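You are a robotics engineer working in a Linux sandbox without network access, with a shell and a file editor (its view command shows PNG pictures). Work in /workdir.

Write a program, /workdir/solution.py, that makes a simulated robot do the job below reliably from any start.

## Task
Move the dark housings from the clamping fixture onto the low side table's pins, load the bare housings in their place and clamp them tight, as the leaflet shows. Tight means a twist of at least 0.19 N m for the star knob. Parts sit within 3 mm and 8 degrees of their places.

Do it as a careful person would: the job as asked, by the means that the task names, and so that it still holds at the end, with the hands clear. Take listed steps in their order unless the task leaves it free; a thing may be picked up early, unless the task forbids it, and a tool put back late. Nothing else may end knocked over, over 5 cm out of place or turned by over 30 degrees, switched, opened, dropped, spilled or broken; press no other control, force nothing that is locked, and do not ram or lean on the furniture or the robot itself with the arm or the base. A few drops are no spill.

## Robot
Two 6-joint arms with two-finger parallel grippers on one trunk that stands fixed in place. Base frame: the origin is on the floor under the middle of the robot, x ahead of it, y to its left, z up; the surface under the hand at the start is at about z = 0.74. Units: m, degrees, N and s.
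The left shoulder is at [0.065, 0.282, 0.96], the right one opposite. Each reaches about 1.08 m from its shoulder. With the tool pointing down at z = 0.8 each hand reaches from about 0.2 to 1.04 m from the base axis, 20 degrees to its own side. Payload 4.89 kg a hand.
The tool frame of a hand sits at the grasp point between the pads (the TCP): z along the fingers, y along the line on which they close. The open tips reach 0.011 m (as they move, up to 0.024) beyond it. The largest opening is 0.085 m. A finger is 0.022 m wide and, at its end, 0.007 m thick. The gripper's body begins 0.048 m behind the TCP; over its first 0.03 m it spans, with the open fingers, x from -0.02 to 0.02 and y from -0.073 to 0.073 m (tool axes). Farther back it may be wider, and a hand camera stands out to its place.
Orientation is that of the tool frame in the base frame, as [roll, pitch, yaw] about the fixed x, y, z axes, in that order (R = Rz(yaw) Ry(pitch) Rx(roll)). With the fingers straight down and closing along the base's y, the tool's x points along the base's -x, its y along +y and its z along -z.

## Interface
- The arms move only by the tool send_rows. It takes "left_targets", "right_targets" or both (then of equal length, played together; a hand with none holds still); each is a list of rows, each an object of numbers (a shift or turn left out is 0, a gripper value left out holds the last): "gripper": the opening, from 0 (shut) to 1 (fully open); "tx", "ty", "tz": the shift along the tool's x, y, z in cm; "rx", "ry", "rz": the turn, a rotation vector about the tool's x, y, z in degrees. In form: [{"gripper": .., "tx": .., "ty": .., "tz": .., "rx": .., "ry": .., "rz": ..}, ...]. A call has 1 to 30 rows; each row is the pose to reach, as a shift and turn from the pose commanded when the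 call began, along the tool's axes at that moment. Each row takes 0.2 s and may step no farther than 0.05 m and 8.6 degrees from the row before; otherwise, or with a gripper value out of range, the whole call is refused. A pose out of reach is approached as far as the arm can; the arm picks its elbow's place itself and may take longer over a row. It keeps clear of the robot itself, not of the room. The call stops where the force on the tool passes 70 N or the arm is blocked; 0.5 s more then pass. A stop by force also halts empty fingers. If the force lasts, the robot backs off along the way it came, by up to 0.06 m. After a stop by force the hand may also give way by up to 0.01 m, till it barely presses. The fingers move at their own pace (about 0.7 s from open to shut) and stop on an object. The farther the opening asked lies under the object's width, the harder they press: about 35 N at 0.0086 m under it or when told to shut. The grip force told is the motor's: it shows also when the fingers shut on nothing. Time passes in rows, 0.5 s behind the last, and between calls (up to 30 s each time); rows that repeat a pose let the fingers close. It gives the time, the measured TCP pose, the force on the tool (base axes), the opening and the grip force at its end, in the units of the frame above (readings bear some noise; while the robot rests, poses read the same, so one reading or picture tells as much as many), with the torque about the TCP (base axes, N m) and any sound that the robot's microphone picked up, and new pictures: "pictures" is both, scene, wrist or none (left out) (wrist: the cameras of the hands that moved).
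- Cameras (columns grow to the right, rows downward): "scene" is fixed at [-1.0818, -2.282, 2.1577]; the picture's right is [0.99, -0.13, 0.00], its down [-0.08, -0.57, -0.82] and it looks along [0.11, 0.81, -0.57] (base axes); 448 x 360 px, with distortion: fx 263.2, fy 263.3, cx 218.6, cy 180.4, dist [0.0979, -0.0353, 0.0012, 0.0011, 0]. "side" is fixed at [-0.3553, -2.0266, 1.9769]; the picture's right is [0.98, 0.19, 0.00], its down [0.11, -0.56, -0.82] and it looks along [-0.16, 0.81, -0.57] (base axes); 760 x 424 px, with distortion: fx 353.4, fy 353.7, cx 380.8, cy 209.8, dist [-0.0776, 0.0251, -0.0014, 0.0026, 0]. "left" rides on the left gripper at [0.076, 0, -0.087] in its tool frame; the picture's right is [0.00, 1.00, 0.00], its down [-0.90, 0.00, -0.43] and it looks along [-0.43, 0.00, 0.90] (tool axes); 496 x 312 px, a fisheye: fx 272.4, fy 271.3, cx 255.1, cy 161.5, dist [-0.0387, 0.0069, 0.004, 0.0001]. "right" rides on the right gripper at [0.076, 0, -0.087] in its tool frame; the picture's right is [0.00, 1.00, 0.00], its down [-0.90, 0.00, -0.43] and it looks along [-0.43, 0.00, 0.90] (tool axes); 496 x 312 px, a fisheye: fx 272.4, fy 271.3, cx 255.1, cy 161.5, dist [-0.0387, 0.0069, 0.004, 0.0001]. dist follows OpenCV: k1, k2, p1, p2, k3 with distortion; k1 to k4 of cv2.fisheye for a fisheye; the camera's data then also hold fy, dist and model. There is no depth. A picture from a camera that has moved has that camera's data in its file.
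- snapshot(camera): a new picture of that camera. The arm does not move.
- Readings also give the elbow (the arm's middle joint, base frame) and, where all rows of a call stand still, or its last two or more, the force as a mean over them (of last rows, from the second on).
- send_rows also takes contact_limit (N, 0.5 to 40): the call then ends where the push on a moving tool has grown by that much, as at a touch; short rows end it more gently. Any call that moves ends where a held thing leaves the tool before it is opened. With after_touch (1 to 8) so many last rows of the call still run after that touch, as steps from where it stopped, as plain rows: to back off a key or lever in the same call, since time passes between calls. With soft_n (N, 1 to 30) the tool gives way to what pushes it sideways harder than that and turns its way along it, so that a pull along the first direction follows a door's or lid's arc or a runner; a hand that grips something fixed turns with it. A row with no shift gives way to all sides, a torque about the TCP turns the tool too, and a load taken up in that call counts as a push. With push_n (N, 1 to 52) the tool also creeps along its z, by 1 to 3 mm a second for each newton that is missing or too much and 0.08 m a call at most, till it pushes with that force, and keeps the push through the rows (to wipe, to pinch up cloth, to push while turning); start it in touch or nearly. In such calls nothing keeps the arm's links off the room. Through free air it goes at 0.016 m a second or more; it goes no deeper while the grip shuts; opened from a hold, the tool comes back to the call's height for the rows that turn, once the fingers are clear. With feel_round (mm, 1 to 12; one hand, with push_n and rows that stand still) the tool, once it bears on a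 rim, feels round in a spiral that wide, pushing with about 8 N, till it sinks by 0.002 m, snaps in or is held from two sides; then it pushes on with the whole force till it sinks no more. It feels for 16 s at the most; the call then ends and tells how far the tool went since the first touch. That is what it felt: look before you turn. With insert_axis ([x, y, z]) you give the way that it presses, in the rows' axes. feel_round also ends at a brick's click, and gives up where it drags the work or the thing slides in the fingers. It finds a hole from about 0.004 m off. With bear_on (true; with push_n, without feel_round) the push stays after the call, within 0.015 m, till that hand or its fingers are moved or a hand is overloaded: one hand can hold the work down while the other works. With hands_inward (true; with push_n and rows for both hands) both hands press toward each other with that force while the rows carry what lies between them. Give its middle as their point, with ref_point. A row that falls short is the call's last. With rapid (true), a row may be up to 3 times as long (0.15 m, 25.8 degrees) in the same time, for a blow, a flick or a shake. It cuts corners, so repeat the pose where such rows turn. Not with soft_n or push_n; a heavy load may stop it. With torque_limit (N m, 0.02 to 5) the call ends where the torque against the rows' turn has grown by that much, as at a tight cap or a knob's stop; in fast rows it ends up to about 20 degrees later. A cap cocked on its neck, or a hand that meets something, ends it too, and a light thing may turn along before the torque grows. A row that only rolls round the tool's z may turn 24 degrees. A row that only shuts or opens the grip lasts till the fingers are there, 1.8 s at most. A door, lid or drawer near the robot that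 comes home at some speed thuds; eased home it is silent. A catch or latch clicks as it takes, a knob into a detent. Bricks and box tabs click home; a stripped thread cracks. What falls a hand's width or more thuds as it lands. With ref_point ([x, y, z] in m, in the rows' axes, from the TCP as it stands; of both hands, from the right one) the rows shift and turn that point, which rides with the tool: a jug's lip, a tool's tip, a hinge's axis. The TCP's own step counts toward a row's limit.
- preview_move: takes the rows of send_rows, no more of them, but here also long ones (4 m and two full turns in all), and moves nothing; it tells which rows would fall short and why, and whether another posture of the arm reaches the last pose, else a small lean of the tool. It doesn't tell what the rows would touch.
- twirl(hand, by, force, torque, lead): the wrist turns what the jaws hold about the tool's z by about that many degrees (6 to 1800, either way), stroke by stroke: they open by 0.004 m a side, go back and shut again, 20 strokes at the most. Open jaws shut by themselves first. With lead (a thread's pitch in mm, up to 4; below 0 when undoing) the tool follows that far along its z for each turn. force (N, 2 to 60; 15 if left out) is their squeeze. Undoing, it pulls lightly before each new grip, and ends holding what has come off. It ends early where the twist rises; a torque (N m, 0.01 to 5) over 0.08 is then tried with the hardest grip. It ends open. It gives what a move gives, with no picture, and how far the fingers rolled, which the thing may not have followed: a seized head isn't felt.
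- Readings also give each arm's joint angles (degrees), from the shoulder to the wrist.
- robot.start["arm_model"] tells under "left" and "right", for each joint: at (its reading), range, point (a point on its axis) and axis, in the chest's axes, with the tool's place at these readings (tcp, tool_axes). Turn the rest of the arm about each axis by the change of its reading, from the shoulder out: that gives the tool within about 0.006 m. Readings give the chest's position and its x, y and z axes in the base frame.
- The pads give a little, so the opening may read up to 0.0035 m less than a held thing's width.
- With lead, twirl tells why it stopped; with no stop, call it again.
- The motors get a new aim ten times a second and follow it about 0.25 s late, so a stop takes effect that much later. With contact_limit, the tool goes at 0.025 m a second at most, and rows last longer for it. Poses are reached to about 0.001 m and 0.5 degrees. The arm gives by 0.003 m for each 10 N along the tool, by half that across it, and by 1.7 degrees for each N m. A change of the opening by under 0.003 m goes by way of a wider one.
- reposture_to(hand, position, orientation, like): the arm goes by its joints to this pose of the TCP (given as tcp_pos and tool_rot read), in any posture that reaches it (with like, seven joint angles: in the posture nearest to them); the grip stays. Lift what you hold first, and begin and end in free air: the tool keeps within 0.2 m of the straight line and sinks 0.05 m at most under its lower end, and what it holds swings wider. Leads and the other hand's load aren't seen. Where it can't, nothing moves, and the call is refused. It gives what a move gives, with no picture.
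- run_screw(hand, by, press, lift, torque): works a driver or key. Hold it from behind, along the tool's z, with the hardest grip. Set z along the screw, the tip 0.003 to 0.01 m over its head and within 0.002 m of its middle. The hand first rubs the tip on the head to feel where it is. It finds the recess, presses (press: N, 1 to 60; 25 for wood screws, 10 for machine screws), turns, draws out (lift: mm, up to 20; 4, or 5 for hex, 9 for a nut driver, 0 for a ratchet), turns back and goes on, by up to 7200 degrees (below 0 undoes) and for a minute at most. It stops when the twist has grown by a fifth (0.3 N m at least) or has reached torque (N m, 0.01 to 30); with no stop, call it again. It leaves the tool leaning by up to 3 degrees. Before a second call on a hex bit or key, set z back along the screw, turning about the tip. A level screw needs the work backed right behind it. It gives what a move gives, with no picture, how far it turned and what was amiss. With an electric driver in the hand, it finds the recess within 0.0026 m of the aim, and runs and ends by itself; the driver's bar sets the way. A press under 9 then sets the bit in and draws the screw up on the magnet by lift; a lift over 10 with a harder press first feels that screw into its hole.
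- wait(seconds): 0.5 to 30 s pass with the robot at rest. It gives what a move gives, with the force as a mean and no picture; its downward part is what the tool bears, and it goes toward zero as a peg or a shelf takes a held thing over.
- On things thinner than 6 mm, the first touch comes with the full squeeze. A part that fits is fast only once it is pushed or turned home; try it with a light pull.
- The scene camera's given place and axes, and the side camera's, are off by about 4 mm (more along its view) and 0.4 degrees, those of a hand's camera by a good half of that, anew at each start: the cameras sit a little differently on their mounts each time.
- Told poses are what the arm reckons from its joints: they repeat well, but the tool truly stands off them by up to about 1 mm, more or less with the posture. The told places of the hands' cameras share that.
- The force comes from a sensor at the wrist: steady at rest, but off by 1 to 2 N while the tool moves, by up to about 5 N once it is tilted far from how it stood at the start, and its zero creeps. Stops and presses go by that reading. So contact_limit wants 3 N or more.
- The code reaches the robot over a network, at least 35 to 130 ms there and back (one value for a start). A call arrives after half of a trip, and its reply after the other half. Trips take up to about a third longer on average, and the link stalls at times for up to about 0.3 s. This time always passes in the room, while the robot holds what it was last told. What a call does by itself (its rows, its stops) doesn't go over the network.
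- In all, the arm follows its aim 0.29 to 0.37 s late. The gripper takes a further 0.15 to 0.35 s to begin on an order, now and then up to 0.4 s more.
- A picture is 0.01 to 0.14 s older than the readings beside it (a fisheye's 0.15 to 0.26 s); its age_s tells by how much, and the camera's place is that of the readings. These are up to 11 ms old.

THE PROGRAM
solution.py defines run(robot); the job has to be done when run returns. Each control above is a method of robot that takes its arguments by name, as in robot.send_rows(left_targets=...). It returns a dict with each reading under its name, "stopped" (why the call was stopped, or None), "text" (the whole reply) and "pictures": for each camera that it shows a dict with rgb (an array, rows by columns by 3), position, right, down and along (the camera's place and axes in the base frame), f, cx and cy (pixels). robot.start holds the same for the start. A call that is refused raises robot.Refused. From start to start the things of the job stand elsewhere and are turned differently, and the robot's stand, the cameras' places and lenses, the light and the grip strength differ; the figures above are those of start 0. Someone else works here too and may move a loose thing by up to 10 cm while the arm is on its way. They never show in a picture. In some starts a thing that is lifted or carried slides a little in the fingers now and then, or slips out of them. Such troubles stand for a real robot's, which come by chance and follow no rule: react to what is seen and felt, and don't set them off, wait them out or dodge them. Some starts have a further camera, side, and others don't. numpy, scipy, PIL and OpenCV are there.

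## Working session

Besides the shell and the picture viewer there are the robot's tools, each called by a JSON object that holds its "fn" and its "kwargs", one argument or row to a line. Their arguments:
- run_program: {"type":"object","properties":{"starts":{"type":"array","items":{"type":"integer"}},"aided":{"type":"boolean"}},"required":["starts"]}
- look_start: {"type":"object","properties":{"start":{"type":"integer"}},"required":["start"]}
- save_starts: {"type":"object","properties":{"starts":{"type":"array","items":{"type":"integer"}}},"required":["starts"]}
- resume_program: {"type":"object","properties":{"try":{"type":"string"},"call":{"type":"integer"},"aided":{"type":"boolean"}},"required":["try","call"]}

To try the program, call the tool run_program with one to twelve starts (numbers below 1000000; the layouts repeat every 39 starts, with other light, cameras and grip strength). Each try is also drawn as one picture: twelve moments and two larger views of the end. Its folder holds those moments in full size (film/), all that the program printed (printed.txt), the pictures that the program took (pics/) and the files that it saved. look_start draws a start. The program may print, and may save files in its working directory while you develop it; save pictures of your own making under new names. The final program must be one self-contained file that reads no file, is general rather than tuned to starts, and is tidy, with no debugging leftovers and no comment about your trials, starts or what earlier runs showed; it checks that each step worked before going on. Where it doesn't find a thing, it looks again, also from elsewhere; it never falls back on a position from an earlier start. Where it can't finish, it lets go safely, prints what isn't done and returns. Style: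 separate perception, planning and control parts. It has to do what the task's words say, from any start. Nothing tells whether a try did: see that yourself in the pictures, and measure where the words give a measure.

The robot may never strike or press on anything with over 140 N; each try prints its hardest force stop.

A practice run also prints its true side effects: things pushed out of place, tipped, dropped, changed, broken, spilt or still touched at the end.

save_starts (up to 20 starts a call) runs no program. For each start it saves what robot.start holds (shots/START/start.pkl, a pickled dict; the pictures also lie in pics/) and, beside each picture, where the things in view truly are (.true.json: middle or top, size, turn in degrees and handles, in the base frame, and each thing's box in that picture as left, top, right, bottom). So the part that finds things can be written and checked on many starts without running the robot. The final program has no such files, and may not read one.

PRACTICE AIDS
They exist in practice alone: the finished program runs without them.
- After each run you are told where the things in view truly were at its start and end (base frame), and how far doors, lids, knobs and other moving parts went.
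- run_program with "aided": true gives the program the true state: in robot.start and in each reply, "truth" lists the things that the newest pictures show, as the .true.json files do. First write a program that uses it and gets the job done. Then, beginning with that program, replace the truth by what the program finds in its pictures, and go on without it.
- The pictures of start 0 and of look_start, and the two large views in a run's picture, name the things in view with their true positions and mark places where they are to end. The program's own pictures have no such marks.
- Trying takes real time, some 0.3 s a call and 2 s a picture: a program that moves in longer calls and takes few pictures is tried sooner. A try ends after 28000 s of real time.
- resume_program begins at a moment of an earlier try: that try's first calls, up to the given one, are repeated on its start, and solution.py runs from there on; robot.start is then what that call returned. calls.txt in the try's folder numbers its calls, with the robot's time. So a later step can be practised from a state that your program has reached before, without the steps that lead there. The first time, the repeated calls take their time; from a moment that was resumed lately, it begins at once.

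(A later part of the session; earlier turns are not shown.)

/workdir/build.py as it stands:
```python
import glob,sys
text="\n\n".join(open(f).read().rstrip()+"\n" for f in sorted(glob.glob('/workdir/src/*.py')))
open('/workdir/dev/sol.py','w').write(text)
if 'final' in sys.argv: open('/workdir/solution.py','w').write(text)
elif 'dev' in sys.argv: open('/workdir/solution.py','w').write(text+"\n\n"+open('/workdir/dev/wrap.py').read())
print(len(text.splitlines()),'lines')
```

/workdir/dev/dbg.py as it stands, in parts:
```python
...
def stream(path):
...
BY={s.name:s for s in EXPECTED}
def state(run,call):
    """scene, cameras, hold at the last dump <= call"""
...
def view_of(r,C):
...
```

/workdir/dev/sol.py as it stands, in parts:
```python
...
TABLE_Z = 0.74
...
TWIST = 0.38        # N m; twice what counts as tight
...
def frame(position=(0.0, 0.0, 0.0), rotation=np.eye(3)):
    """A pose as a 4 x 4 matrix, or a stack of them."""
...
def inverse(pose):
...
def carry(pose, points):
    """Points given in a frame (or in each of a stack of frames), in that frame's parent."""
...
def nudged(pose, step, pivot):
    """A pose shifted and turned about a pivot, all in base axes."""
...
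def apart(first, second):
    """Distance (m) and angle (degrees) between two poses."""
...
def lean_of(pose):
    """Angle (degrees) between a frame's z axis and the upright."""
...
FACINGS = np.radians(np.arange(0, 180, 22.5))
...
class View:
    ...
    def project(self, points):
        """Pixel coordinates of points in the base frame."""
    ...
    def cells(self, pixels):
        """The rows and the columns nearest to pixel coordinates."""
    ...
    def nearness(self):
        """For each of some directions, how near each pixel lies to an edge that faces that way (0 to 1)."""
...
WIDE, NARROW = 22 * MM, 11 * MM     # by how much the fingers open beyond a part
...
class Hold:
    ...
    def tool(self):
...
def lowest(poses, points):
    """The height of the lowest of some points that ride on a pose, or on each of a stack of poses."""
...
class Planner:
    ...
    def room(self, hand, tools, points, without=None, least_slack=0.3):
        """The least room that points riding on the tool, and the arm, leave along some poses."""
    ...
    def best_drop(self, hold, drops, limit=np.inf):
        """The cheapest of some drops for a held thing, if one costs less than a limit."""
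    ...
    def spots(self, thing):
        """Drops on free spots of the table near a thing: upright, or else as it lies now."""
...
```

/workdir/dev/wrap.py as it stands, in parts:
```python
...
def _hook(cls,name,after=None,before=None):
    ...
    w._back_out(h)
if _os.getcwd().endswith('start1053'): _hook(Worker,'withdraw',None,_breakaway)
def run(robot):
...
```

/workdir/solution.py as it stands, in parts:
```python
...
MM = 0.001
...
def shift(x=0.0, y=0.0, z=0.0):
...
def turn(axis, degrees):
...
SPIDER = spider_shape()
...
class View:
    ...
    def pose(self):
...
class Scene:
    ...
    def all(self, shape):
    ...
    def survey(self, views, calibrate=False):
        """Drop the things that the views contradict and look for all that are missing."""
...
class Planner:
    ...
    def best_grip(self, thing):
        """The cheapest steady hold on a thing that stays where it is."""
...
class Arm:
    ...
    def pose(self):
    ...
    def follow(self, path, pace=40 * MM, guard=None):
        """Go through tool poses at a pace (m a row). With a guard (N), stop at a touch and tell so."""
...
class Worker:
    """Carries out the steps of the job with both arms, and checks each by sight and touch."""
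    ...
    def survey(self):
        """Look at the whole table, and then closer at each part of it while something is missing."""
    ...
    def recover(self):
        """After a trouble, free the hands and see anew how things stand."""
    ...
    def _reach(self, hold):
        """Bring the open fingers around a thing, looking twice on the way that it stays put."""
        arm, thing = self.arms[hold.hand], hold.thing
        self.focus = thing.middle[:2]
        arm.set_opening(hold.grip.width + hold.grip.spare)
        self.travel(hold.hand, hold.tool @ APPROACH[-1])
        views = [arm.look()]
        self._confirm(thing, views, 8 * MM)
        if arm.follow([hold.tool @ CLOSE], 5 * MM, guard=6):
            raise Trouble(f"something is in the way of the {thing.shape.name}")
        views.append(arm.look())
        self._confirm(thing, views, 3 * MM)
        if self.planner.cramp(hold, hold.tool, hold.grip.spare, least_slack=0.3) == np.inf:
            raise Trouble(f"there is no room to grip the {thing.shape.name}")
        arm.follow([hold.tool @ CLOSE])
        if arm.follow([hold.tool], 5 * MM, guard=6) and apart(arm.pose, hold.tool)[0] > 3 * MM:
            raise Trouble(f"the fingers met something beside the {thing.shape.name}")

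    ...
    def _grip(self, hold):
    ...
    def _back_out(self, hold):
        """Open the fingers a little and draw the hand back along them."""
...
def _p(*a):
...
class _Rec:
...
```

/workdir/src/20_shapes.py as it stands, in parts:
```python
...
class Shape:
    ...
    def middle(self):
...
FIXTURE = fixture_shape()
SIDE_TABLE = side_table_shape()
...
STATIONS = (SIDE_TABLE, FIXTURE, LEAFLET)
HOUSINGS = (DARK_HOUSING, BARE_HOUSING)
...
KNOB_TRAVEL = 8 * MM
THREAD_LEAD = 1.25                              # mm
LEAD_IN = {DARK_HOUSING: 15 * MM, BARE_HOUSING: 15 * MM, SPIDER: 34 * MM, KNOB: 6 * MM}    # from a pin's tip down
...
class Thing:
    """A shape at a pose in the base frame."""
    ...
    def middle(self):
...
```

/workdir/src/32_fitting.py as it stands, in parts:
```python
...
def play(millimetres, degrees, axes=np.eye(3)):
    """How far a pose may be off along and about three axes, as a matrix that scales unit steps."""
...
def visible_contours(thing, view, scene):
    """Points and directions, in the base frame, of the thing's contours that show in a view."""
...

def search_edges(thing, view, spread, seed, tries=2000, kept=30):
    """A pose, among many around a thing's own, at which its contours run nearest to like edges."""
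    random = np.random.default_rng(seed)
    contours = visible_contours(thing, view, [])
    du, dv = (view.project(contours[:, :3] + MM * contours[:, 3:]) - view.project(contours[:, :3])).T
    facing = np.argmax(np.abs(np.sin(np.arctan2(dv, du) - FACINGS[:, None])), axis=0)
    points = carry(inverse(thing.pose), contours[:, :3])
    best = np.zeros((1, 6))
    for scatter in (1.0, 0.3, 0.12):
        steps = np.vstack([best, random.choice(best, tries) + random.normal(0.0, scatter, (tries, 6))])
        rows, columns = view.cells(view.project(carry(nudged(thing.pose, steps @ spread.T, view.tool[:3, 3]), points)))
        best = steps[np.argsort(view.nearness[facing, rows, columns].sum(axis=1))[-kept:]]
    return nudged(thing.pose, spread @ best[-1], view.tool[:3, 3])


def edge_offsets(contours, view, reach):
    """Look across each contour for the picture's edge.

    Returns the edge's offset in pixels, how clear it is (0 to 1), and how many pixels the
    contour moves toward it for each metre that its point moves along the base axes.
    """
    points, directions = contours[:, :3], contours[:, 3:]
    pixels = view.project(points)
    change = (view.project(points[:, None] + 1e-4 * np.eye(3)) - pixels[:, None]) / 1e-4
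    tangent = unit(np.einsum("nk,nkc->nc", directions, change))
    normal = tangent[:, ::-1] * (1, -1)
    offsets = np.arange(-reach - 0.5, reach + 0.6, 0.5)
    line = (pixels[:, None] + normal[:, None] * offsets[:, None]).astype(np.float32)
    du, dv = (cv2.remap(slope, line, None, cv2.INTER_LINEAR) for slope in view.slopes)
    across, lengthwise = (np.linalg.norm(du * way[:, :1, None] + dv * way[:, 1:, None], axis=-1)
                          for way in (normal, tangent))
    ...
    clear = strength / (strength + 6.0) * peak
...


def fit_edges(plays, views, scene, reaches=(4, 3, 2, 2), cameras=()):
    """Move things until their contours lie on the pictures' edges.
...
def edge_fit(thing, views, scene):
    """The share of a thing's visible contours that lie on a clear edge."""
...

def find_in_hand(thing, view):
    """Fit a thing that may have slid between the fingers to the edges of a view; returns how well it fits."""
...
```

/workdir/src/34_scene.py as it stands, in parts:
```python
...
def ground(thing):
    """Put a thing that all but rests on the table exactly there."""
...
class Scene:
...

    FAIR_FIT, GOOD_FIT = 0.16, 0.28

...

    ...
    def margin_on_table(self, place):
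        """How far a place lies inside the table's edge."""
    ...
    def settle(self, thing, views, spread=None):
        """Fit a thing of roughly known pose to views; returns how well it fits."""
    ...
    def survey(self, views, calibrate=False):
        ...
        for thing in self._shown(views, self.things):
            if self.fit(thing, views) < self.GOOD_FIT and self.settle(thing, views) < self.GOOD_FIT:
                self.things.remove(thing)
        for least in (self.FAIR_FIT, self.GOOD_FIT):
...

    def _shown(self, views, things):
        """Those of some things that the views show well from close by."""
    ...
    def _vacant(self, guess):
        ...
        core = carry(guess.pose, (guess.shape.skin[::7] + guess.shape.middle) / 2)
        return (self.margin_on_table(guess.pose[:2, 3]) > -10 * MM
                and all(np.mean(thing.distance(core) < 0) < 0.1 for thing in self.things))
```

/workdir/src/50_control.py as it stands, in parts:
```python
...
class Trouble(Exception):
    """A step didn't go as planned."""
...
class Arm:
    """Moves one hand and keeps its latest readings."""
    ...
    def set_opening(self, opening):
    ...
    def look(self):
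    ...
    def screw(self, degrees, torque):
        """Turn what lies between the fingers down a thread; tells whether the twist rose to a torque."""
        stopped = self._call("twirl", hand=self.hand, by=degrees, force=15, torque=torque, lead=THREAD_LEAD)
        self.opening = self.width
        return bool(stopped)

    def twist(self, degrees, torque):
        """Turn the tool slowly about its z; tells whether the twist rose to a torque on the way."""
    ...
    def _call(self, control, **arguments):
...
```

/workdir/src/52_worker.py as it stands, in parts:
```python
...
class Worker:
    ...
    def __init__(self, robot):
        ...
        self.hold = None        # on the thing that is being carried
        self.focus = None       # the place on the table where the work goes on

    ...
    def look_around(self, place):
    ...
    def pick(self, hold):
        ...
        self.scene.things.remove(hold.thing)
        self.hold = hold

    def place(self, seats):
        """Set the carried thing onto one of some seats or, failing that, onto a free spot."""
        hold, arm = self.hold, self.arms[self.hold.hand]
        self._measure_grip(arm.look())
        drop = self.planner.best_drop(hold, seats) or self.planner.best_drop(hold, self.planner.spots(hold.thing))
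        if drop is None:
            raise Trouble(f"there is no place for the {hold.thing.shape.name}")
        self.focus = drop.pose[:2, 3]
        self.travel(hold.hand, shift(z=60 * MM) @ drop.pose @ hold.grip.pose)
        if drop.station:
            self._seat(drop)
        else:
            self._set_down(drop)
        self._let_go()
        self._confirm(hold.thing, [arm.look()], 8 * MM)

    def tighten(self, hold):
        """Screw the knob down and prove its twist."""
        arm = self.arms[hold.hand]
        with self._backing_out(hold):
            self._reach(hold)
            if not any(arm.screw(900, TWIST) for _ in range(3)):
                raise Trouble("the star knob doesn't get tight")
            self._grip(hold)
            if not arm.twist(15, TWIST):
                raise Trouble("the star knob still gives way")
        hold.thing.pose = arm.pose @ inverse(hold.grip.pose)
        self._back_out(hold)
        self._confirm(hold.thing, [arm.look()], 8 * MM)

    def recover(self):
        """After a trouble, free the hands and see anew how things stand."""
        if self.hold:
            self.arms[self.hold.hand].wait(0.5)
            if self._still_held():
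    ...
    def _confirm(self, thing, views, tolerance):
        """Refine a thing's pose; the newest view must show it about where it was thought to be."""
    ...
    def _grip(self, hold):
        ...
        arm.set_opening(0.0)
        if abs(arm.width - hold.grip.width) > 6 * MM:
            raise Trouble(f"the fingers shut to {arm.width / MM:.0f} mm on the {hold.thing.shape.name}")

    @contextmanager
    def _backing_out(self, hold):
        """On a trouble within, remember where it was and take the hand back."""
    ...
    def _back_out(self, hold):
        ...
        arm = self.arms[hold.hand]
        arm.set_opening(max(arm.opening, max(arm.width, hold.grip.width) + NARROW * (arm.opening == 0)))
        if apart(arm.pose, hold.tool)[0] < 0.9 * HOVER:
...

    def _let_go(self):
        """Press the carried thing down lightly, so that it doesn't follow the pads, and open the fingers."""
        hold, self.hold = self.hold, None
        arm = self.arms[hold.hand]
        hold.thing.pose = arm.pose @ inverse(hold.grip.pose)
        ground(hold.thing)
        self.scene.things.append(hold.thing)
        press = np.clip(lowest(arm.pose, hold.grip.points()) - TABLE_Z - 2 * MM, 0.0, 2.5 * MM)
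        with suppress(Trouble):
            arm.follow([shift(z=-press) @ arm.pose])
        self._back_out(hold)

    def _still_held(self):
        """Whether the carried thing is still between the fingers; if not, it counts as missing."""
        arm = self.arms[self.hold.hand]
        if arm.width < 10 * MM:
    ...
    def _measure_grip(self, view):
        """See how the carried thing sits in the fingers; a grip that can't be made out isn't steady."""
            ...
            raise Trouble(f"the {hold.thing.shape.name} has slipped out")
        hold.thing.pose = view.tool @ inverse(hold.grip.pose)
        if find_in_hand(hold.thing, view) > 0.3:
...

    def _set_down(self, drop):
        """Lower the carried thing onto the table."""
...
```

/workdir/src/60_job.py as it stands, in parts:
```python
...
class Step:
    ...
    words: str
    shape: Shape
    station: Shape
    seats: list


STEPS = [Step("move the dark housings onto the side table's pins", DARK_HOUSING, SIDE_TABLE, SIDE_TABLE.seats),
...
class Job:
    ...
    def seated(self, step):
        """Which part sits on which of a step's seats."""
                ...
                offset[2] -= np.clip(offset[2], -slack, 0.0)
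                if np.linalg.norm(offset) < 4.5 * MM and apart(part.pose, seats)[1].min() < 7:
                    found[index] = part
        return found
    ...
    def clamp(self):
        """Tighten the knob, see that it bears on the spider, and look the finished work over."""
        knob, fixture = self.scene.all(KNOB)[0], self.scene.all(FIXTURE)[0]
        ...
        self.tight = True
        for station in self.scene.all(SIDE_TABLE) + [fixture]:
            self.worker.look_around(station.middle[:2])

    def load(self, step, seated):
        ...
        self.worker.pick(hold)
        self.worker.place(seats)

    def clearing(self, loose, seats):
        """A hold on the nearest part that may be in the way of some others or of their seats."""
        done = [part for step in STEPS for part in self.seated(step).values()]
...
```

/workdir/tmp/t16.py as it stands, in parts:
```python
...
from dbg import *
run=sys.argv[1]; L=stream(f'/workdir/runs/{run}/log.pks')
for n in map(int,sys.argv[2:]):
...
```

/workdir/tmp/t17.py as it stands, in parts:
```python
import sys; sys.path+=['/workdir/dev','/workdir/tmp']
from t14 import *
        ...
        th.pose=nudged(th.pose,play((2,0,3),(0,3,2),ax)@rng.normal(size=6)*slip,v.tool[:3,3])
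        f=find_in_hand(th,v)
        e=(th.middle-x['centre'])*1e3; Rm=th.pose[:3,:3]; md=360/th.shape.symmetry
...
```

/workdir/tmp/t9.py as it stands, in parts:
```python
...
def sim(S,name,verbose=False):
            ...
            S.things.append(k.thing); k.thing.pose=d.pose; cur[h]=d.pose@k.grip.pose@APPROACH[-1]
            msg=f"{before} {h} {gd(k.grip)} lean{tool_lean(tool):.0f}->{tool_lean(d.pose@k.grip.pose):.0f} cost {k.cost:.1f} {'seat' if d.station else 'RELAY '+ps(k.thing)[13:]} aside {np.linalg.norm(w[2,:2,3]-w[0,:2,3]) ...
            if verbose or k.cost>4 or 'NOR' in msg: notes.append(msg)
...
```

```bash
cd /workdir && python3 build.py dev && cat >> solution.py <<'E'

def _exp(robot):
    w=Worker(robot); w.survey(); sp=w.scene.all(SPIDER)[0]; res=[]
    for i in range(12):
        kind=i%3
        try:
            sp=w.scene.all(SPIDER)[0]; h=w.planner.best_grip(sp); a=w.arms[h.hand]
            if kind==1: h.grip=replace(h.grip,pose=shift(z=-1.2*MM)@h.grip.pose)
            if kind==2: h.grip=replace(h.grip,pose=shift(z=12*MM)@h.grip.pose,width=36*MM)
            w._reach(h); w._grip(h); r=a.reading; F=r[h.hand+'_wrist_force'][2]; z=a.pose[2,3]; top=a.pose; hs=[]
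            for dz in (5,12,30,60):
                a.follow([shift(z=dz*MM)@top],5*MM); T=a.reading['truth']; T=T['things'] if isinstance(T,dict) else T
                x=[x for x in T if 'spider' in x['name']][0]; hs.append((round((a.pose[2,3]-x['centre'][2])*1e3),x['tilt']))
            a.follow([shift(z=60*MM)@top@turn('z',40),shift(z=60*MM)@top]); T=a.reading['truth']; T=T['things'] if isinstance(T,dict) else T
            x=[x for x in T if 'spider' in x['name']][0]; hs.append((round((a.pose[2,3]-x['centre'][2])*1e3),x['tilt']))
            a.follow([shift(z=15*MM)@top]); a.follow([shift(z=-3*MM)@top],2.5*MM,guard=5)
            _p('TRY',kind,round(z,4),F,a.width,hs); res.append(kind)
        except Trouble as e:
            _p('TRY',kind,'FAIL',round(z,4),F,hs,str(e)[:70]); res.append(f'{kind}X')
        w._back_out(h)
    print(res)
def run(robot): _exp(_Rec(robot))
E
sed -i 's/if self.planner.cramp(hold, hold.tool, hold.grip.spare, least_slack=0.3) == np.inf:/if False:/' solution.py
```

```text
1773 lines
```

{"fn": "run_program", "kwargs": {
  "starts": [1059,1054,1053],
  "aided": true
}}

```text
start 1059: the program crashed; ended at 82 s after 32 calls; force stops 0; side effects: none; picture: runs/017_start1059/film.png
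truly, at the start (base frame, m): small bare housing middle [0.773, -0.159, 0.782], turned -11.0 degrees; small dark housing middle [0.659, 0.08, 0.782], turned -105.0 degrees; small bare housing middle [0.794, 0.029, 0.782], turned -10.0 degrees; small dark housing middle [0.772, -0.303, 0.782], turned -62.0 degrees; small bare housing middle [0.824, 0.199, 0.782], turned 73.0 degrees; small dark housing middle [0.517, -0.425, 0.782], turned 154.0 degrees; small bare housing middle [0.533, -0.022, 0.782], turned 124.0 degrees; small dark housing middle [0.489, -0.164, 0.782], turned 68.0 degrees; clamp spider middle [0.615, 0.235, 0.75], turned 130.0 degrees; star knob middle [0.526, -0.713, 0.75], turned -53.0 degrees
truly, at the end (base frame, m): small bare housing middle [0.773, -0.159, 0.782], turned -11.0 degrees; small dark housing middle [0.659, 0.08, 0.782], turned -105.0 degrees; small bare housing middle [0.794, 0.029, 0.782], turned -10.0 degrees; small dark housing middle [0.772, -0.303, 0.782], turned -62.0 degrees; small bare housing middle [0.824, 0.199, 0.782], turned 73.0 degrees; small dark housing middle [0.517, -0.425, 0.782], turned 154.0 degrees; small bare housing middle [0.533, -0.022, 0.782], turned 124.0 degrees; small dark housing middle [0.489, -0.164, 0.782], turned 68.0 degrees; clamp spider middle [0.531, 0.196, 0.75], turned 130.0 degrees; star knob middle [0.526, -0.713, 0.75], turned -53.0 degrees
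Traceback (most recent call last):
  File "solution.py", line 1853, in _exp
    w._reach(h); w._grip(h); r=a.reading; F=r[h.hand+'_wrist_force'][2]; z=a.pose[2,3]; top=a.pose; hs=[]
    ~~~~~~~~^^^
  File "solution.py", line 1548, in _reach
    self._confirm(thing, views, 3 * MM)
    ~~~~~~~~~~~~~^^^^^^^^^^^^^^^^^^^^^^
  File "solution.py", line 1813, in g
    try: r=f(self,*a,**k)
           ~^^^^^^^^^^^^^
  File "solution.py", line 1562, in _confirm
    raise Trouble(f"the {thing.shape.name} isn't where it was expected")
<run_path>.Trouble: the spider isn't where it was expected

During handling of the above exception, another exception occurred:

Traceback (most recent call last):
  File "solution.py", line 1865, in run
    def run(robot): _exp(_Rec(robot))
                    ~~~~^^^^^^^^^^^^^
  File "solution.py", line 1862, in _exp
    _p('TRY',kind,'FAIL',round(z,4),F,hs,str(e)[:70]); res.append(f'{kind}X')
                               ^
UnboundLocalError: cannot access local variable 'z' where it is not associated with a value

start 1054: the program ran to its end; ended at 465 s after 234 calls; force stops 0; side effects: none; picture: runs/017_start1054/film.png
truly, at the start (base frame, m): small bare housing middle [0.746, -0.105, 0.782], turned -138.0 degrees; small dark housing middle [0.455, -0.413, 0.782], turned 42.0 degrees; small bare housing middle [0.633, 0.031, 0.782], turned -81.0 degrees; small dark housing middle [0.442, -0.166, 0.79], turned 12.0 degrees; small bare housing middle [0.578, -0.09, 0.782], turned 4.0 degrees; small dark housing middle [0.711, -0.278, 0.782], turned 68.0 degrees; small bare housing middle [0.542, 0.166, 0.782], turned 7.0 degrees; small dark housing middle [0.748, -0.46, 0.782], turned 36.0 degrees; clamp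 spider middle [0.798, 0.123, 0.75], turned -87.0 degrees; star knob middle [0.781, -0.568, 0.75], turned 130.0 degrees; leaflet middle [0.914, -0.3, 0.873], turned -90.0 degrees
truly, at the end (base frame, m): small bare housing middle [0.746, -0.105, 0.782], turned -138.0 degrees; small dark housing middle [0.455, -0.413, 0.782], turned 42.0 degrees; small bare housing middle [0.633, 0.031, 0.782], turned -81.0 degrees; small dark housing middle [0.442, -0.166, 0.79], turned 12.0 degrees; small bare housing middle [0.578, -0.09, 0.782], turned 4.0 degrees; small dark housing middle [0.711, -0.278, 0.782], turned 68.0 degrees; small bare housing middle [0.542, 0.166, 0.782], turned 7.0 degrees; small dark housing middle [0.748, -0.46, 0.782], turned 36.0 degrees; clamp spider middle [0.791, 0.12, 0.75], turned -87.0 degrees; star knob middle [0.781, -0.568, 0.75], turned 130.0 degrees; leaflet middle [0.914, -0.3, 0.873], turned -90.0 degrees
[0, 1, 2, 0, 1, 2, 0, 1, 2, 0, 1, 2]

start 1053: the program ran to its end; ended at 474 s after 234 calls; force stops 0; side effects: none; picture: runs/017_start1053/film.png
truly, at the start (base frame, m): small bare housing middle [0.74, 0.067, 0.782], turned -169.0 degrees; small dark housing middle [0.737, -0.34, 0.782], turned 125.0 degrees; small bare housing middle [0.734, 0.215, 0.782], turned 136.0 degrees; small dark housing middle [0.446, -0.266, 0.782], turned 91.0 degrees; small bare housing middle [0.707, -0.061, 0.782], turned -129.0 degrees; small dark housing middle [0.438, 0.011, 0.782], turned -105.0 degrees; small bare housing middle [0.571, 0.086, 0.782], turned 130.0 degrees; small dark housing middle [0.58, -0.184, 0.796], turned -95.0 degrees; clamp spider middle [0.508, 0.292, 0.75], turned -136.0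 degrees; star knob middle [0.515, -0.628, 0.75], turned 131.0 degrees; leaflet middle [0.911, -0.069, 0.873], turned -88.0 degrees
truly, at the end (base frame, m): small bare housing middle [0.74, 0.067, 0.782], turned -169.0 degrees; small dark housing middle [0.737, -0.34, 0.782], turned 125.0 degrees; small bare housing middle [0.734, 0.215, 0.782], turned 136.0 degrees; small dark housing middle [0.446, -0.266, 0.782], turned 91.0 degrees; small bare housing middle [0.707, -0.061, 0.782], turned -129.0 degrees; small dark housing middle [0.438, 0.011, 0.782], turned -105.0 degrees; small bare housing middle [0.571, 0.086, 0.782], turned 130.0 degrees; small dark housing middle [0.58, -0.184, 0.796], turned -95.0 degrees; clamp spider middle [0.516, 0.285, 0.75], turned -125.0 degrees; star knob middle [0.515, -0.628, 0.75], turned 131.0 degrees
[0, 1, 2, 0, '1X', 2, 0, 1, 2, 0, 1, 2]
```

```bash
cd /workdir && grep -h TRY runs/017_start1053/dev.txt runs/017_start1054/dev.txt | cut -c1-170; sed -i 's/^        kind=i%3$/        kind=i%3; z=F=0; hs=[]/; s/^        w._back_out(h)\n    print//' solution.py; python3 - <<'E'
s=open('/workdir/solution.py').read()
s=s.replace("""res.append(f'{kind}X')
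        w._back_out(h)""","""res.append(f'{kind}X'); w._back_out(h); w.recover()
        w._back_out(h)""")
open('/workdir/solution.py','w').write(s)
E
```

```text
[42 103s] TRY 0 0.764 0.2 0.05 [(14, 0), (14, 0), (14, 0), (14, 0), (14, 0)]
[60 137s] TRY 1 0.7623 0.8 0.05 [(12, 0), (12, 0), (12, 0), (12, 0), (13, 0)]
[77 170s] TRY 2 0.7752 0.7 0.036 [(26, 0), (26, 0), (25, 0), (25, 0), (25, 0)]
[95 205s] TRY 0 0.7641 5.1 0.05 [(14, 0), (15, 0), (14, 0), (14, 0), (15, 0)]
[110 231s] TRY 1 FAIL 0.7626 0.1 [(12, 0), (12, 0), (13, 0)] the right hand didn't get through: stopped in row 8 (right hand): the 
[127 265s] TRY 2 0.775 1.5 0.036 [(25, 0), (25, 0), (25, 0), (25, 0), (25, 0)]
[145 299s] TRY 0 0.7642 3.2 0.05 [(15, 0), (14, 0), (14, 1), (14, 0), (14, 0)]
[163 334s] TRY 1 0.762 0.5 0.05 [(11, 0), (12, 0), (12, 0), (12, 0), (12, 0)]
[180 367s] TRY 2 0.7753 0.5 0.036 [(25, 0), (26, 0), (26, 0), (26, 0), (26, 0)]
[198 402s] TRY 0 0.7634 1.4 0.05 [(13, 0), (13, 0), (13, 0), (14, 0), (13, 0)]
[216 437s] TRY 1 0.7635 1.3 0.05 [(14, 0), (13, 0), (13, 0), (14, 0), (13, 0)]
[233 470s] TRY 2 0.7758 0.1 0.036 [(26, 0), (26, 0), (25, 0), (26, 0), (26, 0)]
[39 91s] TRY 0 0.7633 2.1 0.05 [(13, 0), (13, 0), (13, 0), (13, 0), (14, 0)]
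[57 125s] TRY 1 0.7623 1.0 0.05 [(12, 0), (13, 0), (12, 0), (12, 0), (12, 0)]
[74 157s] TRY 2 0.7765 3.5 0.036 [(27, 0), (27, 0), (27, 0), (26, 0), (26, 0)]
[92 190s] TRY 0 0.7637 2.1 0.05 [(14, 0), (14, 0), (14, 0), (14, 0), (14, 0)]
[110 225s] TRY 1 0.7626 0.3 0.05 [(12, 0), (12, 0), (13, 0), (12, 0), (12, 0)]
[127 257s] TRY 2 0.7762 0.7 0.036 [(26, 0), (26, 0), (27, 0), (26, 0), (27, 0)]
[145 291s] TRY 0 0.764 1.6 0.05 [(14, 0), (14, 0), (14, 0), (13, 0), (14, 0)]
[163 325s] TRY 1 0.7621 0.6 0.05 [(12, 0), (12, 0), (12, 0), (13, 0), (12, 0)]
[180 359s] TRY 2 0.7755 0.1 0.036 [(25, 0), (25, 0), (25, 0), (25, 0), (25, 0)]
[198 393s] TRY 0 0.7639 0.1 0.05 [(14, 0), (14, 0), (13, 0), (14, 0), (14, 0)]
[216 427s] TRY 1 0.7623 -0.1 0.05 [(13, 0), (12, 0), (12, 0), (13, 0), (13, 0)]
[233 460s] TRY 2 0.7754 1.5 0.036 [(25, 0), (26, 0), (25, 0), (25, 0), (25, 0)]
```

{"fn": "run_program", "kwargs": {
  "starts": [1059],
  "aided": true
}}

```text
start 1059: the program ran to its end; ended at 482 s after 237 calls; force stops 0; side effects: none; picture: runs/018_start1059/film.png
truly, at the start (base frame, m): small bare housing middle [0.773, -0.159, 0.782], turned -11.0 degrees; small dark housing middle [0.659, 0.08, 0.782], turned -105.0 degrees; small bare housing middle [0.794, 0.029, 0.782], turned -10.0 degrees; small dark housing middle [0.772, -0.303, 0.782], turned -62.0 degrees; small bare housing middle [0.824, 0.199, 0.782], turned 73.0 degrees; small dark housing middle [0.517, -0.425, 0.782], turned 154.0 degrees; small bare housing middle [0.533, -0.022, 0.782], turned 124.0 degrees; small dark housing middle [0.489, -0.164, 0.782], turned 68.0 degrees; clamp spider middle [0.615, 0.235, 0.75], turned 130.0 degrees; star knob middle [0.526, -0.713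, 0.75], turned -53.0 degrees
truly, at the end (base frame, m): small bare housing middle [0.773, -0.159, 0.782], turned -11.0 degrees; small dark housing middle [0.659, 0.08, 0.782], turned -105.0 degrees; small bare housing middle [0.794, 0.029, 0.782], turned -10.0 degrees; small dark housing middle [0.772, -0.303, 0.782], turned -62.0 degrees; small bare housing middle [0.824, 0.199, 0.782], turned 73.0 degrees; small dark housing middle [0.517, -0.425, 0.782], turned 154.0 degrees; small bare housing middle [0.533, -0.022, 0.782], turned 124.0 degrees; small dark housing middle [0.489, -0.164, 0.782], turned 68.0 degrees; clamp spider middle [0.623, 0.237, 0.75], turned 130.0 degrees; star knob middle [0.526, -0.713, 0.75], turned -53.0 degrees
[0, 1, 2, 0, 1, 2, 0, 1, 2, 0, 1, 2]
```

```bash
cd /workdir && for s in 1063 1064 1065 1054; do grep -A11 'PICK.*knob' runs/016_start$s/dev.txt | head -11 | sed 's/stopped in row.*much//; s/stopped in row.*as mu//; s/  */ /g' | cut -c1-130; done
```

```text
[279 595s] PICK right star knob (0.7562 -0.5360 0.7500) yaw 55.8 lean 0.0 yaw90.0 tilt0.0 at[-0. -0. 26.] sp22
[283 604s] confirm star knob (0.7559 -0.5357 0.7500) yaw 55.7 lean 0.0 fit 0.64 ERR [ 0.9 -0.7 0. ] dyaw 0.7 lean 0.0/0
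[285 608s] confirm star knob (0.7560 -0.5358 0.7500) yaw 55.5 lean 0.0 fit 0.58 ERR [ 1. -0.8 0. ] dyaw 0.5 lean 0.0/0
[291 621s] grip yaw89.9 tilt1.1 at[ 0.2 1.8 22.7] sp22 w 34.4 edge 0.58 ERR [ 3. -1.8 3.2] dyaw -0.3 lean 0.9/0
[294 630s] SEAT [ 0.5757 -0.1507 0.878 ] station [ 0.5757 -0.1507]
[295 631s] grip yaw88.6 tilt0.2 at[ 0.6 -1.9 24.5] sp22 w 34.4 edge 0.53 ERR [0.2 0.4 1.4] dyaw 1.4 lean 1.2/1
[297 635s] grip yaw90.0 tilt0.4 at[ 0.3 -2.6 24.9] sp22 w 34.4 edge 0.62 ERR [ 0.5 -0.1 0.8] dyaw -0.5 lean 0.6/1
[299 637s] grip yaw89.8 tilt0.6 at[ 0.5 -2.8 25.6] sp22 w 34.4 edge 0.62 ERR [0.8 0.4 0.1] dyaw 0.1 lean 0.1/0
[301 640s] stop c [0.5735, -0.1496, 0.9038] F [-1.8, 2.1, 0.2] T [0.16, -0.11, 0.01]
[301 640s] seated; station [ 0.5763 -0.1504]
[305 646s] confirm star knob (0.5758 -0.1502 0.8889) yaw -110.3 lean 0.5 fit 0.60 ERR [ 0.8 -0.2 0.9] dyaw -0.3 lean 0.5/0
[253 562s] PICK right star knob (0.4703 -0.5024 0.7500) yaw 27.3 lean 0.0 yaw-30.0 tilt15.0 at[-3.9 2.3 27.9] sp22
[260 578s] confirm star knob (0.4701 -0.5021 0.7500) yaw 27.0 lean 0.0 fit 0.69 ERR [-0.9 0.9 0. ] dyaw -0.0 lean 0.0/0
[262 582s] confirm star knob (0.4698 -0.5021 0.7500) yaw 27.0 lean 0.0 fit 0.38 ERR [-1.2 0.9 0. ] dyaw -0.0 lean 0.0/0
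[268 596s] grip yaw-29.9 tilt14.9 at[-4. 1.9 27.2] sp22 w 34.3 edge 0.46 ERR [-1. 0.3 1.1] dyaw -0.4 lean 0.1/0
[272 607s] RELAY [ 0.38 -0.66 0.74] lean 0
[273 608s] grip yaw-29.8 tilt15.3 at[-4.1 2.5 26.8] sp22 w 34.3 edge 0.77 ERR [ 0.6 -0.3 1.1] dyaw -0.1 lean 0.5/0
[275 614s] stop [0.3852, -0.6601, 0.7681] F [1.0, -1.4, -0.1] T [0.2, 0.09, -0.02]
[279 620s] confirm star knob (0.3792 -0.6598 0.7500) yaw -150.1 lean 0.0 fit 0.75 ERR [-0.8 0.2 0. ] dyaw -0.1 lean 0.0/0
[279 620s] PICK right star knob (0.3792 -0.6598 0.7500) yaw -150.1 lean 0.0 yaw-150.0 tilt0.0 at[ 0. 0. 26.] sp22
[286 638s] confirm star knob (0.3793 -0.6594 0.7500) yaw -150.0 lean 0.0 fit 0.59 ERR [-0.7 0.6 0. ] dyaw -0.0 lean 0.0/0
[288 642s] confirm star knob (0.3791 -0.6594 0.7500) yaw -150.0 lean 0.0 fit 0.52 ERR [-0.9 0.6 0. ] dyaw -0.0 lean 0.0/0
[255 562s] PICK right star knob (0.5139 -0.7420 0.7500) yaw 25.0 lean 0.0 yaw-150.0 tilt0.0 at[ 0. 0. 26.] sp22
[262 582s] confirm star knob (0.5145 -0.7429 0.7500) yaw 25.5 lean 0.0 fit 0.75 ERR [-0.5 0.1 0. ] dyaw 0.5 lean 0.0/0
[264 586s] confirm star knob (0.5146 -0.7429 0.7500) yaw 25.4 lean 0.0 fit 0.74 ERR [-0.4 0.1 0. ] dyaw 0.4 lean 0.0/0
[270 600s] grip yaw-150.0 tilt0.2 at[-0.5 -0.2 25.5] sp22 w 34.4 edge 0.68 ERR [-0.1 0.1 0.6] dyaw 0.0 lean 0.2/0
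[273 608s] SEAT [ 0.5744 -0.2486 0.8781] station [ 0.5744 -0.2486]
[274 609s] grip yaw-150.3 tilt0.7 at[-0.6 -0.6 28.2] sp22 w 34.4 edge 0.63 ERR [-0.3 0.5 1.8] dyaw 0.0 lean 0.9/0
[276 613s] grip yaw-150.4 tilt0.4 at[-0.2 -0.2 28.6] sp22 w 34.4 edge 0.64 ERR [-0.6 0.1 0.8] dyaw 0.1 lean 0.3/1
[278 616s] stop c [0.5745, -0.2505, 0.9076] F [0.4, 0.2, 1.9] T [-0.12, -0.1, 0.03]
[278 616s] seated; station [ 0.5737 -0.2494]
[282 623s] confirm star knob (0.5743 -0.2498 0.8891) yaw 10.1 lean 0.2 fit 0.58 ERR [-0.7 0.2 1.1] dyaw 0.1 lean 0.2/0
[288 639s] confirm star knob (0.5736 -0.2498 0.8890) yaw 10.1 lean 0.5 fit 0.47 ERR [-1.4 0.2 1. ] dyaw 0.1 lean 0.5/0
[260 554s] PICK right star knob (0.7814 -0.5679 0.7500) yaw 40.5 lean 0.0 yaw90.0 tilt0.0 at[-0. -0. 26.] sp22
[267 575s] confirm star knob (0.7810 -0.5685 0.7500) yaw 40.1 lean 0.0 fit 0.61 ERR [-0. -0.5 0. ] dyaw 0.1 lean 0.0/0
[269 579s] confirm star knob (0.7811 -0.5686 0.7500) yaw 39.9 lean 0.0 fit 0.50 ERR [ 0.1 -0.6 0. ] dyaw -0.1 lean 0.0/0
[275 592s] grip yaw90.0 tilt0.5 at[ 0.3 -0.3 25.7] sp22 w 34.4 edge 0.52 ERR [-0.5 -0.3 0. ] dyaw -0.3 lean 0.3/1
[279 606s] SEAT [ 0.5753 -0.2512 0.8781] station [ 0.5753 -0.2512]
[280 606s] grip yaw89.8 tilt0.5 at[ 1.5 -0.2 25.8] sp22 w 34.4 edge 0.62 ERR [ 0.3 -0.9 0.3] dyaw 0.2 lean 0.3/1
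[282 611s] grip yaw90.2 tilt0.5 at[ 1.6 -0.1 25.9] sp22 w 34.4 edge 0.58 ERR [ 0. -1.2 -0.4] dyaw -0.2 lean 0.4/1
[284 614s] stop c [0.575, -0.2494, 0.9039] F [-0.4, -1.2, 0.9] T [-0.02, -0.06, 0.02]
[284 614s] seated; station [ 0.5754 -0.2501]
[288 621s] confirm star knob (0.5759 -0.2504 0.8881) yaw 110.1 lean 0.5 fit 0.59 ERR [ 0.9 -0.4 0.1] dyaw 0.1 lean 0.5/0
[291 624s] confirm star knob (0.5760 -0.2503 0.8882) yaw 109.2 lean 0.3 fit 0.55 ERR [ 1. -0.3 0.2] dyaw -0.8 lean 0.3/0
```

```bash
cd /workdir && cat > tmp/ed.py <<'E'
def sub(f,a,b,n=1):
    p='/workdir/src/'+f if '/' not in f else f; s=open(p).read(); assert s.count(a)>=1,(f,a); assert n==0 or s.count(a)==n,(f,a,s.count(a)); open(p,'w').write(s.replace(a,b))
def between(f,a,b,new):
    p='/workdir/src/'+f if '/' not in f else f; s=open(p).read(); i=s.index(a); j=s.index(b,i+1) if b else len(s); open(p,'w').write(s[:i]+new+s[j:])
E
python3 - <<'E'
import sys; sys.path+=['/workdir/tmp']
from ed import *
sub('20_shapes.py','''    shape: Shape
    pose: np.ndarray

''','''    shape: Shape
    pose: np.ndarray
    seated: bool = False        # was felt and seen to go home on a seat

''')
between('32_fitting.py','def search_edges','def edge_offsets','''def search_edges(thing, views, scene, spread, seed=0, tries=2000, kept=30):
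    """A pose, among many around a thing's own, at which its contours run nearest to like edges."""
    random = np.random.default_rng(seed)
    outlines = []
    for view in views:
        contours = visible_contours(thing, view, scene)
        du, dv = (view.project(contours[:, :3] + MM * contours[:, 3:]) - view.project(contours[:, :3])).T
        facing = np.argmax(np.abs(np.sin(np.arctan2(dv, du) - FACINGS[:, None])), axis=0)
        outlines.append((view, facing, carry(inverse(thing.pose), contours[:, :3])))
    best = np.zeros((1, 6))
    for scatter in (1.0, 0.3, 0.12):
        steps = np.vstack([best, random.choice(best, tries) + random.normal(0.0, scatter, (tries, 6))])
        poses = nudged(thing.pose, steps @ spread.T, thing.middle)
        fits = sum(view.nearness[(facing, *view.cells(view.project(carry(poses, points))))].sum(axis=1)
                   for view, facing, points in outlines)
        best = steps[np.argsort(fits)[-kept:]]
    return nudged(thing.pose, spread @ best[-1], thing.middle)


''')
between('32_fitting.py','def find_in_hand',None,'''def refit(thing, views, scene, spread):
    """Fit a thing that may be well off its pose to the edges of close views; returns how well it fits."""
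    others = [other for other in scene if other is not thing]
    poses = [thing.pose] + [search_edges(thing, views[-1:], others, spread, seed) for seed in range(3)]
    rivals = [Thing(thing.shape, pose) for pose in poses]
    for rival in rivals:
        fit_edges({rival: 0.7 * spread}, views, others)
    fits = [edge_fit(rival, views, others) - 0.02 * (rival is not rivals[0]) for rival in rivals]
    thing.pose = rivals[np.argmax(fits)].pose
    return max(fits)
''')
sub('34_scene.py','FAIR_FIT, GOOD_FIT = 0.16, 0.28','FAINT_FIT, FAIR_FIT, GOOD_FIT = 0.11, 0.16, 0.28')
sub('34_scene.py','''            if self.fit(thing, views) < self.GOOD_FIT and self.settle(thing, views) < self.GOOD_FIT:
''','''            if not self._fixed(thing) and not self._borne_out(thing, views):
''')
sub('34_scene.py','''    def _shown(self, views, things):''','''    def _fixed(self, thing):
        """Whether a thing can't have moved: a bench's fitting, or a seated part under another."""
        return thing.shape in (FIXTURE, SIDE_TABLE) or thing.seated and any(
            other.seated and np.linalg.norm((other.middle - thing.middle)[:2]) < 0.1
            and other.pose[2, 3] > thing.pose[2, 3] + 10 * MM for other in self.things)

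    def _borne_out(self, thing, views):
        """Whether views show a thing at its pose or close by; a seated part gets the benefit of a doubt."""
        before, fit = thing.pose, self.fit(thing, views)
        if fit > self.GOOD_FIT or self.settle(thing, views) > self.GOOD_FIT:
            return True
        thing.pose = before
        return thing.seated and fit > self.FAINT_FIT

    def _shown(self, views, things):''')
sub('34_scene.py','self.margin_on_table(guess.pose[:2, 3]) > -10 * MM','self.margin_on_table(guess.middle) > (-0.1 if guess.shape in STATIONS else 0.0)')
# arm
sub('50_control.py','''        """Turn what lies between the fingers down a thread; tells whether the twist rose to a torque."""
        stopped = self._call("twirl", hand=self.hand, by=degrees, force=15, torque=torque, lead=THREAD_LEAD)
        self.opening = self.width
        return bool(stopped)
''','''        """Turn what lies between the fingers down a thread; tells how far it went and whether it stopped."""
        stopped = self._call("twirl", hand=self.hand, by=degrees, force=15, torque=torque, lead=THREAD_LEAD / MM)
        self.opening = self.width
        return abs(self.reading.get("fingers rolled", 0.0)) / 360 * THREAD_LEAD, bool(stopped)
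''')
sub('20_shapes.py','THREAD_LEAD = 1.25                              # mm','THREAD_LEAD = 1.25 * MM')
# worker
sub('52_worker.py','''        self.focus = None ''','''        self.meant = None       # its grip as it was planned
        self.focus = None ''')
sub('52_worker.py','''        self.hold = hold

''','''        self.hold, self.meant = hold, hold.grip

''')
between('52_worker.py','    def place(self','    def recover','''    def place(self, seats):
        """Set the carried thing onto one of some seats or, failing that, onto a free spot."""
        hold, arm = self.hold, self.arms[self.hold.hand]
        self._measure_grip(arm.look())
        drop = self._choose(seats if hold.grip.steady else []) or self._choose(self.planner.spots(hold.thing))
        if drop is None:
            raise Trouble(f"there is no place for the {hold.thing.shape.name}")
        self.focus = drop.pose[:2, 3]
        self.travel(hold.hand, shift(z=60 * MM) @ drop.pose @ hold.grip.pose)
        if drop.station:
            self._seat(drop)
        else:
            self._set_down(drop)
        hold.thing.seated = False
        self._let_go()
        self._confirm(hold.thing, [arm.look()], 8 * MM)
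        hold.thing.seated = bool(drop.station)

    def tighten(self, hold):
        """Screw the knob down and prove its twist."""
        arm, knob = self.arms[hold.hand], hold.thing
        with self._backing_out(hold):
            self._reach(hold)
            for _ in range(3):
                travel, stopped = arm.screw(900, TWIST)
                knob.pose = shift(z=-travel) @ frame(knob.pose[:3, 3], (arm.pose @ inverse(hold.grip.pose))[:3, :3])
                if stopped:
                    break
            self._grip(hold)
            if not arm.twist(15, TWIST):
                raise Trouble("the star knob still gives way")
        self._back_out(hold)

''')
sub('52_worker.py','''        if abs(arm.width - hold.grip.width) > 6 * MM:
            raise Trouble(f"the fingers shut to {arm.width / MM:.0f} mm on the {hold.thing.shape.name}")
''','''        expected, hold.grip = hold.grip.width, replace(hold.grip, width=max(hold.grip.width, arm.width))
        if abs(arm.width - expected) > 6 * MM:
            raise Trouble(f"the fingers shut to {arm.width / MM:.0f} mm on the {hold.thing.shape.name}")
''')
sub('52_worker.py','''max(arm.opening, max(arm.width, hold.grip.width) + NARROW * (arm.opening == 0))''','''max(arm.opening, hold.grip.width + NARROW)''')
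between('52_worker.py','    def _let_go','    def _still_held','''    def _let_go(self):
        """Loosen the grip and slide the pads down from under any rim before the fingers open."""
        hold, self.hold = self.hold, None
        arm = self.arms[hold.hand]
        hold.thing.pose = arm.pose @ inverse(hold.grip.pose)
        ground(hold.thing)
        self.scene.things.append(hold.thing)
        if hold.thing.shape in HOUSINGS:
            sink = np.clip(lowest(arm.pose, hold.grip.points()) - TABLE_Z - 2 * MM, 0.0, 5 * MM)
            arm.set_opening(arm.width + 1.5 * MM)
            with suppress(Trouble):
                arm.follow([shift(z=-sink) @ arm.pose], 2.5 * MM, guard=15)
        self._back_out(hold)

''')
between('52_worker.py','        hold.thing.pose = view.tool @ inverse(hold.grip.pose)','    def _set_down','''        hold.thing.pose = view.tool @ inverse(self.meant.pose)
        if refit(hold.thing, [view], [], play((4, 0.7, 6), (0.8, 7, 5), view.tool[:3, :3])) > 0.3:
            hold.grip = replace(self.meant, pose=inverse(hold.thing.pose) @ view.tool)
        else:
            hold.grip = replace(self.meant, steady=False)

    def _choose(self, drops):
        """The best of some drops for the grip as it was measured, or else as it was planned."""
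        return (self.planner.best_drop(self.hold, drops)
                or self.planner.best_drop(replace(self.hold, grip=self.meant), drops))

    def _seat(self, drop):
        """Line the carried thing up over a seat by sight, and lower it till touch tells that it is home."""
        hold, arm = self.hold, self.arms[self.hold.hand]
        seat, views = inverse(drop.station.pose) @ drop.pose, []
        lead_in = LEAD_IN[hold.thing.shape]
        above = shift(z=lead_in + 7 * MM)
        for aside in ((0, 0), (0, 0), (1, 0), (-1, 0), (0, 1), (0, -1)):
            for _ in range(4):
                views.append(arm.look())
                goal = shift(*np.multiply(aside, 1.5 * MM)) @ self._aim(drop.station, seat, views[-3:])
                distance, angle = apart(arm.pose, above @ goal)
                if distance < 1.5 * MM and angle < 1.5:
                    break
                arm.follow([above @ goal], 5 * MM, guard=8)
            arm.follow([above @ goal])
            if self._press_home(goal, lead_in):
                return
            arm.follow([above @ goal], 10 * MM)
        self.planner.failures.append(goal)
        raise Trouble(f"the {hold.thing.shape.name} doesn't go onto its seat")

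    def _aim(self, station, seat, views):
        """The tool pose that seats the carried thing, as the same camera sees it and the station."""
        hold = self.hold
        self._measure_grip(views[-1])
        refit(station, views, self.scene.things + [hold.thing], play((2.5, 2.5, 0.05), (0.02, 0.02, 0.6)))
        goal = station.pose @ seat @ hold.grip.pose
        if not hold.grip.steady or self.planner.room(hold.hand, goal[None], hold.grip.points(NARROW)) < -MM:
            raise Trouble(f"the {hold.thing.shape.name} has slid too far in the fingers")
        return goal

    def _press_home(self, goal, lead_in):
        """Go down to a seat, on from wherever its pins lead the hand; tells whether it got there."""
        arm, target = self.arms[self.hold.hand], goal
        for guard in (8, 12, 16):
            arm.follow([shift(z=-5 * MM) @ target], 2.5 * MM, guard)
            left = arm.pose[2, 3] - goal[2, 3]
            if not 3.5 * MM < left < lead_in - 2.5 * MM:
                break
            target = shift(z=-left) @ arm.pose
        return left <= 3.5 * MM

''')
# job
sub('60_job.py','''                if np.linalg.norm(offset) < 4.5 * MM and apart(part.pose, seats)[1].min() < 7:
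''','''                error = max(np.linalg.norm(offset) / (4.5 * MM), apart(part.pose, seats)[1].min() / 7)
                if error < (1.7 if part.seated else 1.0):
''')
sub('60_job.py','''        """Tighten the knob, see that it bears on the spider, and look the finished work over."""''','''        """Tighten the knob, which has to get far enough down to bear on the spider."""''')
sub('60_job.py','''        for station in self.scene.all(SIDE_TABLE) + [fixture]:
            self.worker.look_around(station.middle[:2])
''','')
sub('60_job.py','''        self.worker.place(seats)
''','''        self.worker.place(seats)
        if len(self.seated(step)) == len(step.seats) > 1:
            self.worker.look_around(self.scene.all(step.station)[0].middle[:2])
''')
sub('/workdir/dev/wrap.py',"""if _os.getcwd().endswith('start1053'): _hook(Worker,'withdraw',None,_breakaway)""","""_hook(Worker,'_back_out',None,lambda w,h:0)
_so=Arm.set_opening
def _set(a,o):
    was=a.opening; _so(a,o)
    if 0<was<.058 and a.opening>was+.005 and a.reading[a.hand+'_wrist_force'][2]<-1.8: _p('  HANG?',a.reading[a.hand+'_wrist_force'],round(180-lean_of(a.pose)))
Arm.set_opening=_set""")
E
python3 build.py dev; sed -i 's/f=find_in_hand(th,v)/f=refit(th,[v],[],play((4,.7,6),(.8,7,5),ax))/' tmp/t17.py; python3 tmp/t17.py
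cat > tmp/t18.py <<'E'
# station refit on logged seat views
import sys; sys.path+=['/workdir/dev']
from dbg import *
for run,calls in (('016_start1061',(249,251,255,321,323,344)),('016_start1053',(222,224,228)),('016_start1056',(160,162,185,212,214))):
    L=stream(f'runs/{run}/log.pks'); V=[]
    for n in calls:
        S,C,hold=state(run,n); v=view_of(L[n-1],C); held=Thing(BY[hold[1]],v.tool@inverse(hold[2])); st=S.all(FIXTURE)[0]
        p0=st.pose[:2,3].copy(); e0=edge_fit(st,[v],S.things+[held]); t=time.time()
        f=refit(st,[v],S.things+[held],play((2.5,2.5,.05),(.02,.02,.6)))
        tr=L[n-1]['truth']; tr=tr['things'] if isinstance(tr,dict) else tr; x=min(tr,key=lambda x:np.linalg.norm(held.middle-x['centre']))
        print(run[-4:],n,hold[0],p0.round(4),f'{e0:.2f} ->',st.pose[:2,3].round(4),f'{f:.2f} held err',((held.middle-x['centre'])*1e3).round(1),f'{time.time()-t:.1f}s')
E
python3 tmp/t18.py
```

```text
1821 lines
slip 0 0.34s 0 bad []
slip 1 0.35s 1 bad [('0', 271, 'star', [3.4, 2.4, 0.2, 1.1, 0.7])]
slip 2 0.40s 1 bad [('4', 400, 'spid', [1.5, 2.5, 0.3, 0.6, 0.6])]
1061 249 left [ 0.6259 -0.1522] 0.16 -> [ 0.624  -0.1486] 0.68 held err [-1.3  1.6  0.3] 0.7s
1061 251 left [ 0.6245 -0.1528] 0.20 -> [ 0.624  -0.1487] 0.64 held err [-0.9  1.1  0.5] 0.5s
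1061 255 left [ 0.6241 -0.1534] 0.24 -> [ 0.6238 -0.1488] 0.61 held err [-0.9  0.6  0.5] 0.6s
1061 321 right [ 0.624  -0.1546] 0.20 -> [ 0.6255 -0.1519] 0.73 held err [ 0.6 -1.5  0.3] 0.5s
1061 323 right [ 0.6251 -0.1541] 0.36 -> [ 0.6255 -0.1516] 0.67 held err [ 1.  -1.6  0.1] 0.4s
1061 344 right [ 0.6254 -0.1534] 0.35 -> [ 0.6258 -0.1522] 0.75 held err [ 0.5 -1.7  0.4] 0.3s
1053 222 right [ 0.5759 -0.1021] 0.22 -> [ 0.5767 -0.0992] 0.65 held err [0.7 0.5 0.7] 0.7s
1053 224 right [ 0.5767 -0.1025] 0.31 -> [ 0.5766 -0.0992] 0.61 held err [1.5 0.4 1.4] 0.3s
1053 228 right [ 0.5768 -0.103 ] 0.34 -> [ 0.5765 -0.099 ] 0.62 held err [1.7 0.9 0.8] 0.3s
1056 160 right [ 0.7233 -0.2496] 0.40 -> [ 0.7241 -0.2503] 0.70 held err [-0.6  0.1  0.5] 0.5s
1056 162 right [ 0.724  -0.2503] 0.58 -> [ 0.7243 -0.2505] 0.67 held err [-0.4 -0.3  0.9] 0.4s
1056 185 right [ 0.7242 -0.2504] 0.30 -> [ 0.7233 -0.2496] 0.67 held err [-1.8  0.5  1.2] 0.3s
1056 212 right [ 0.7232 -0.2495] 0.77 -> [ 0.7235 -0.2495] 0.80 held err [-0.3  1.  -0.6] 0.2s
1056 214 right [ 0.7235 -0.2495] 0.78 -> [ 0.7234 -0.2496] 0.77 held err [-0.2  1.2 -0.3] 0.2s
```

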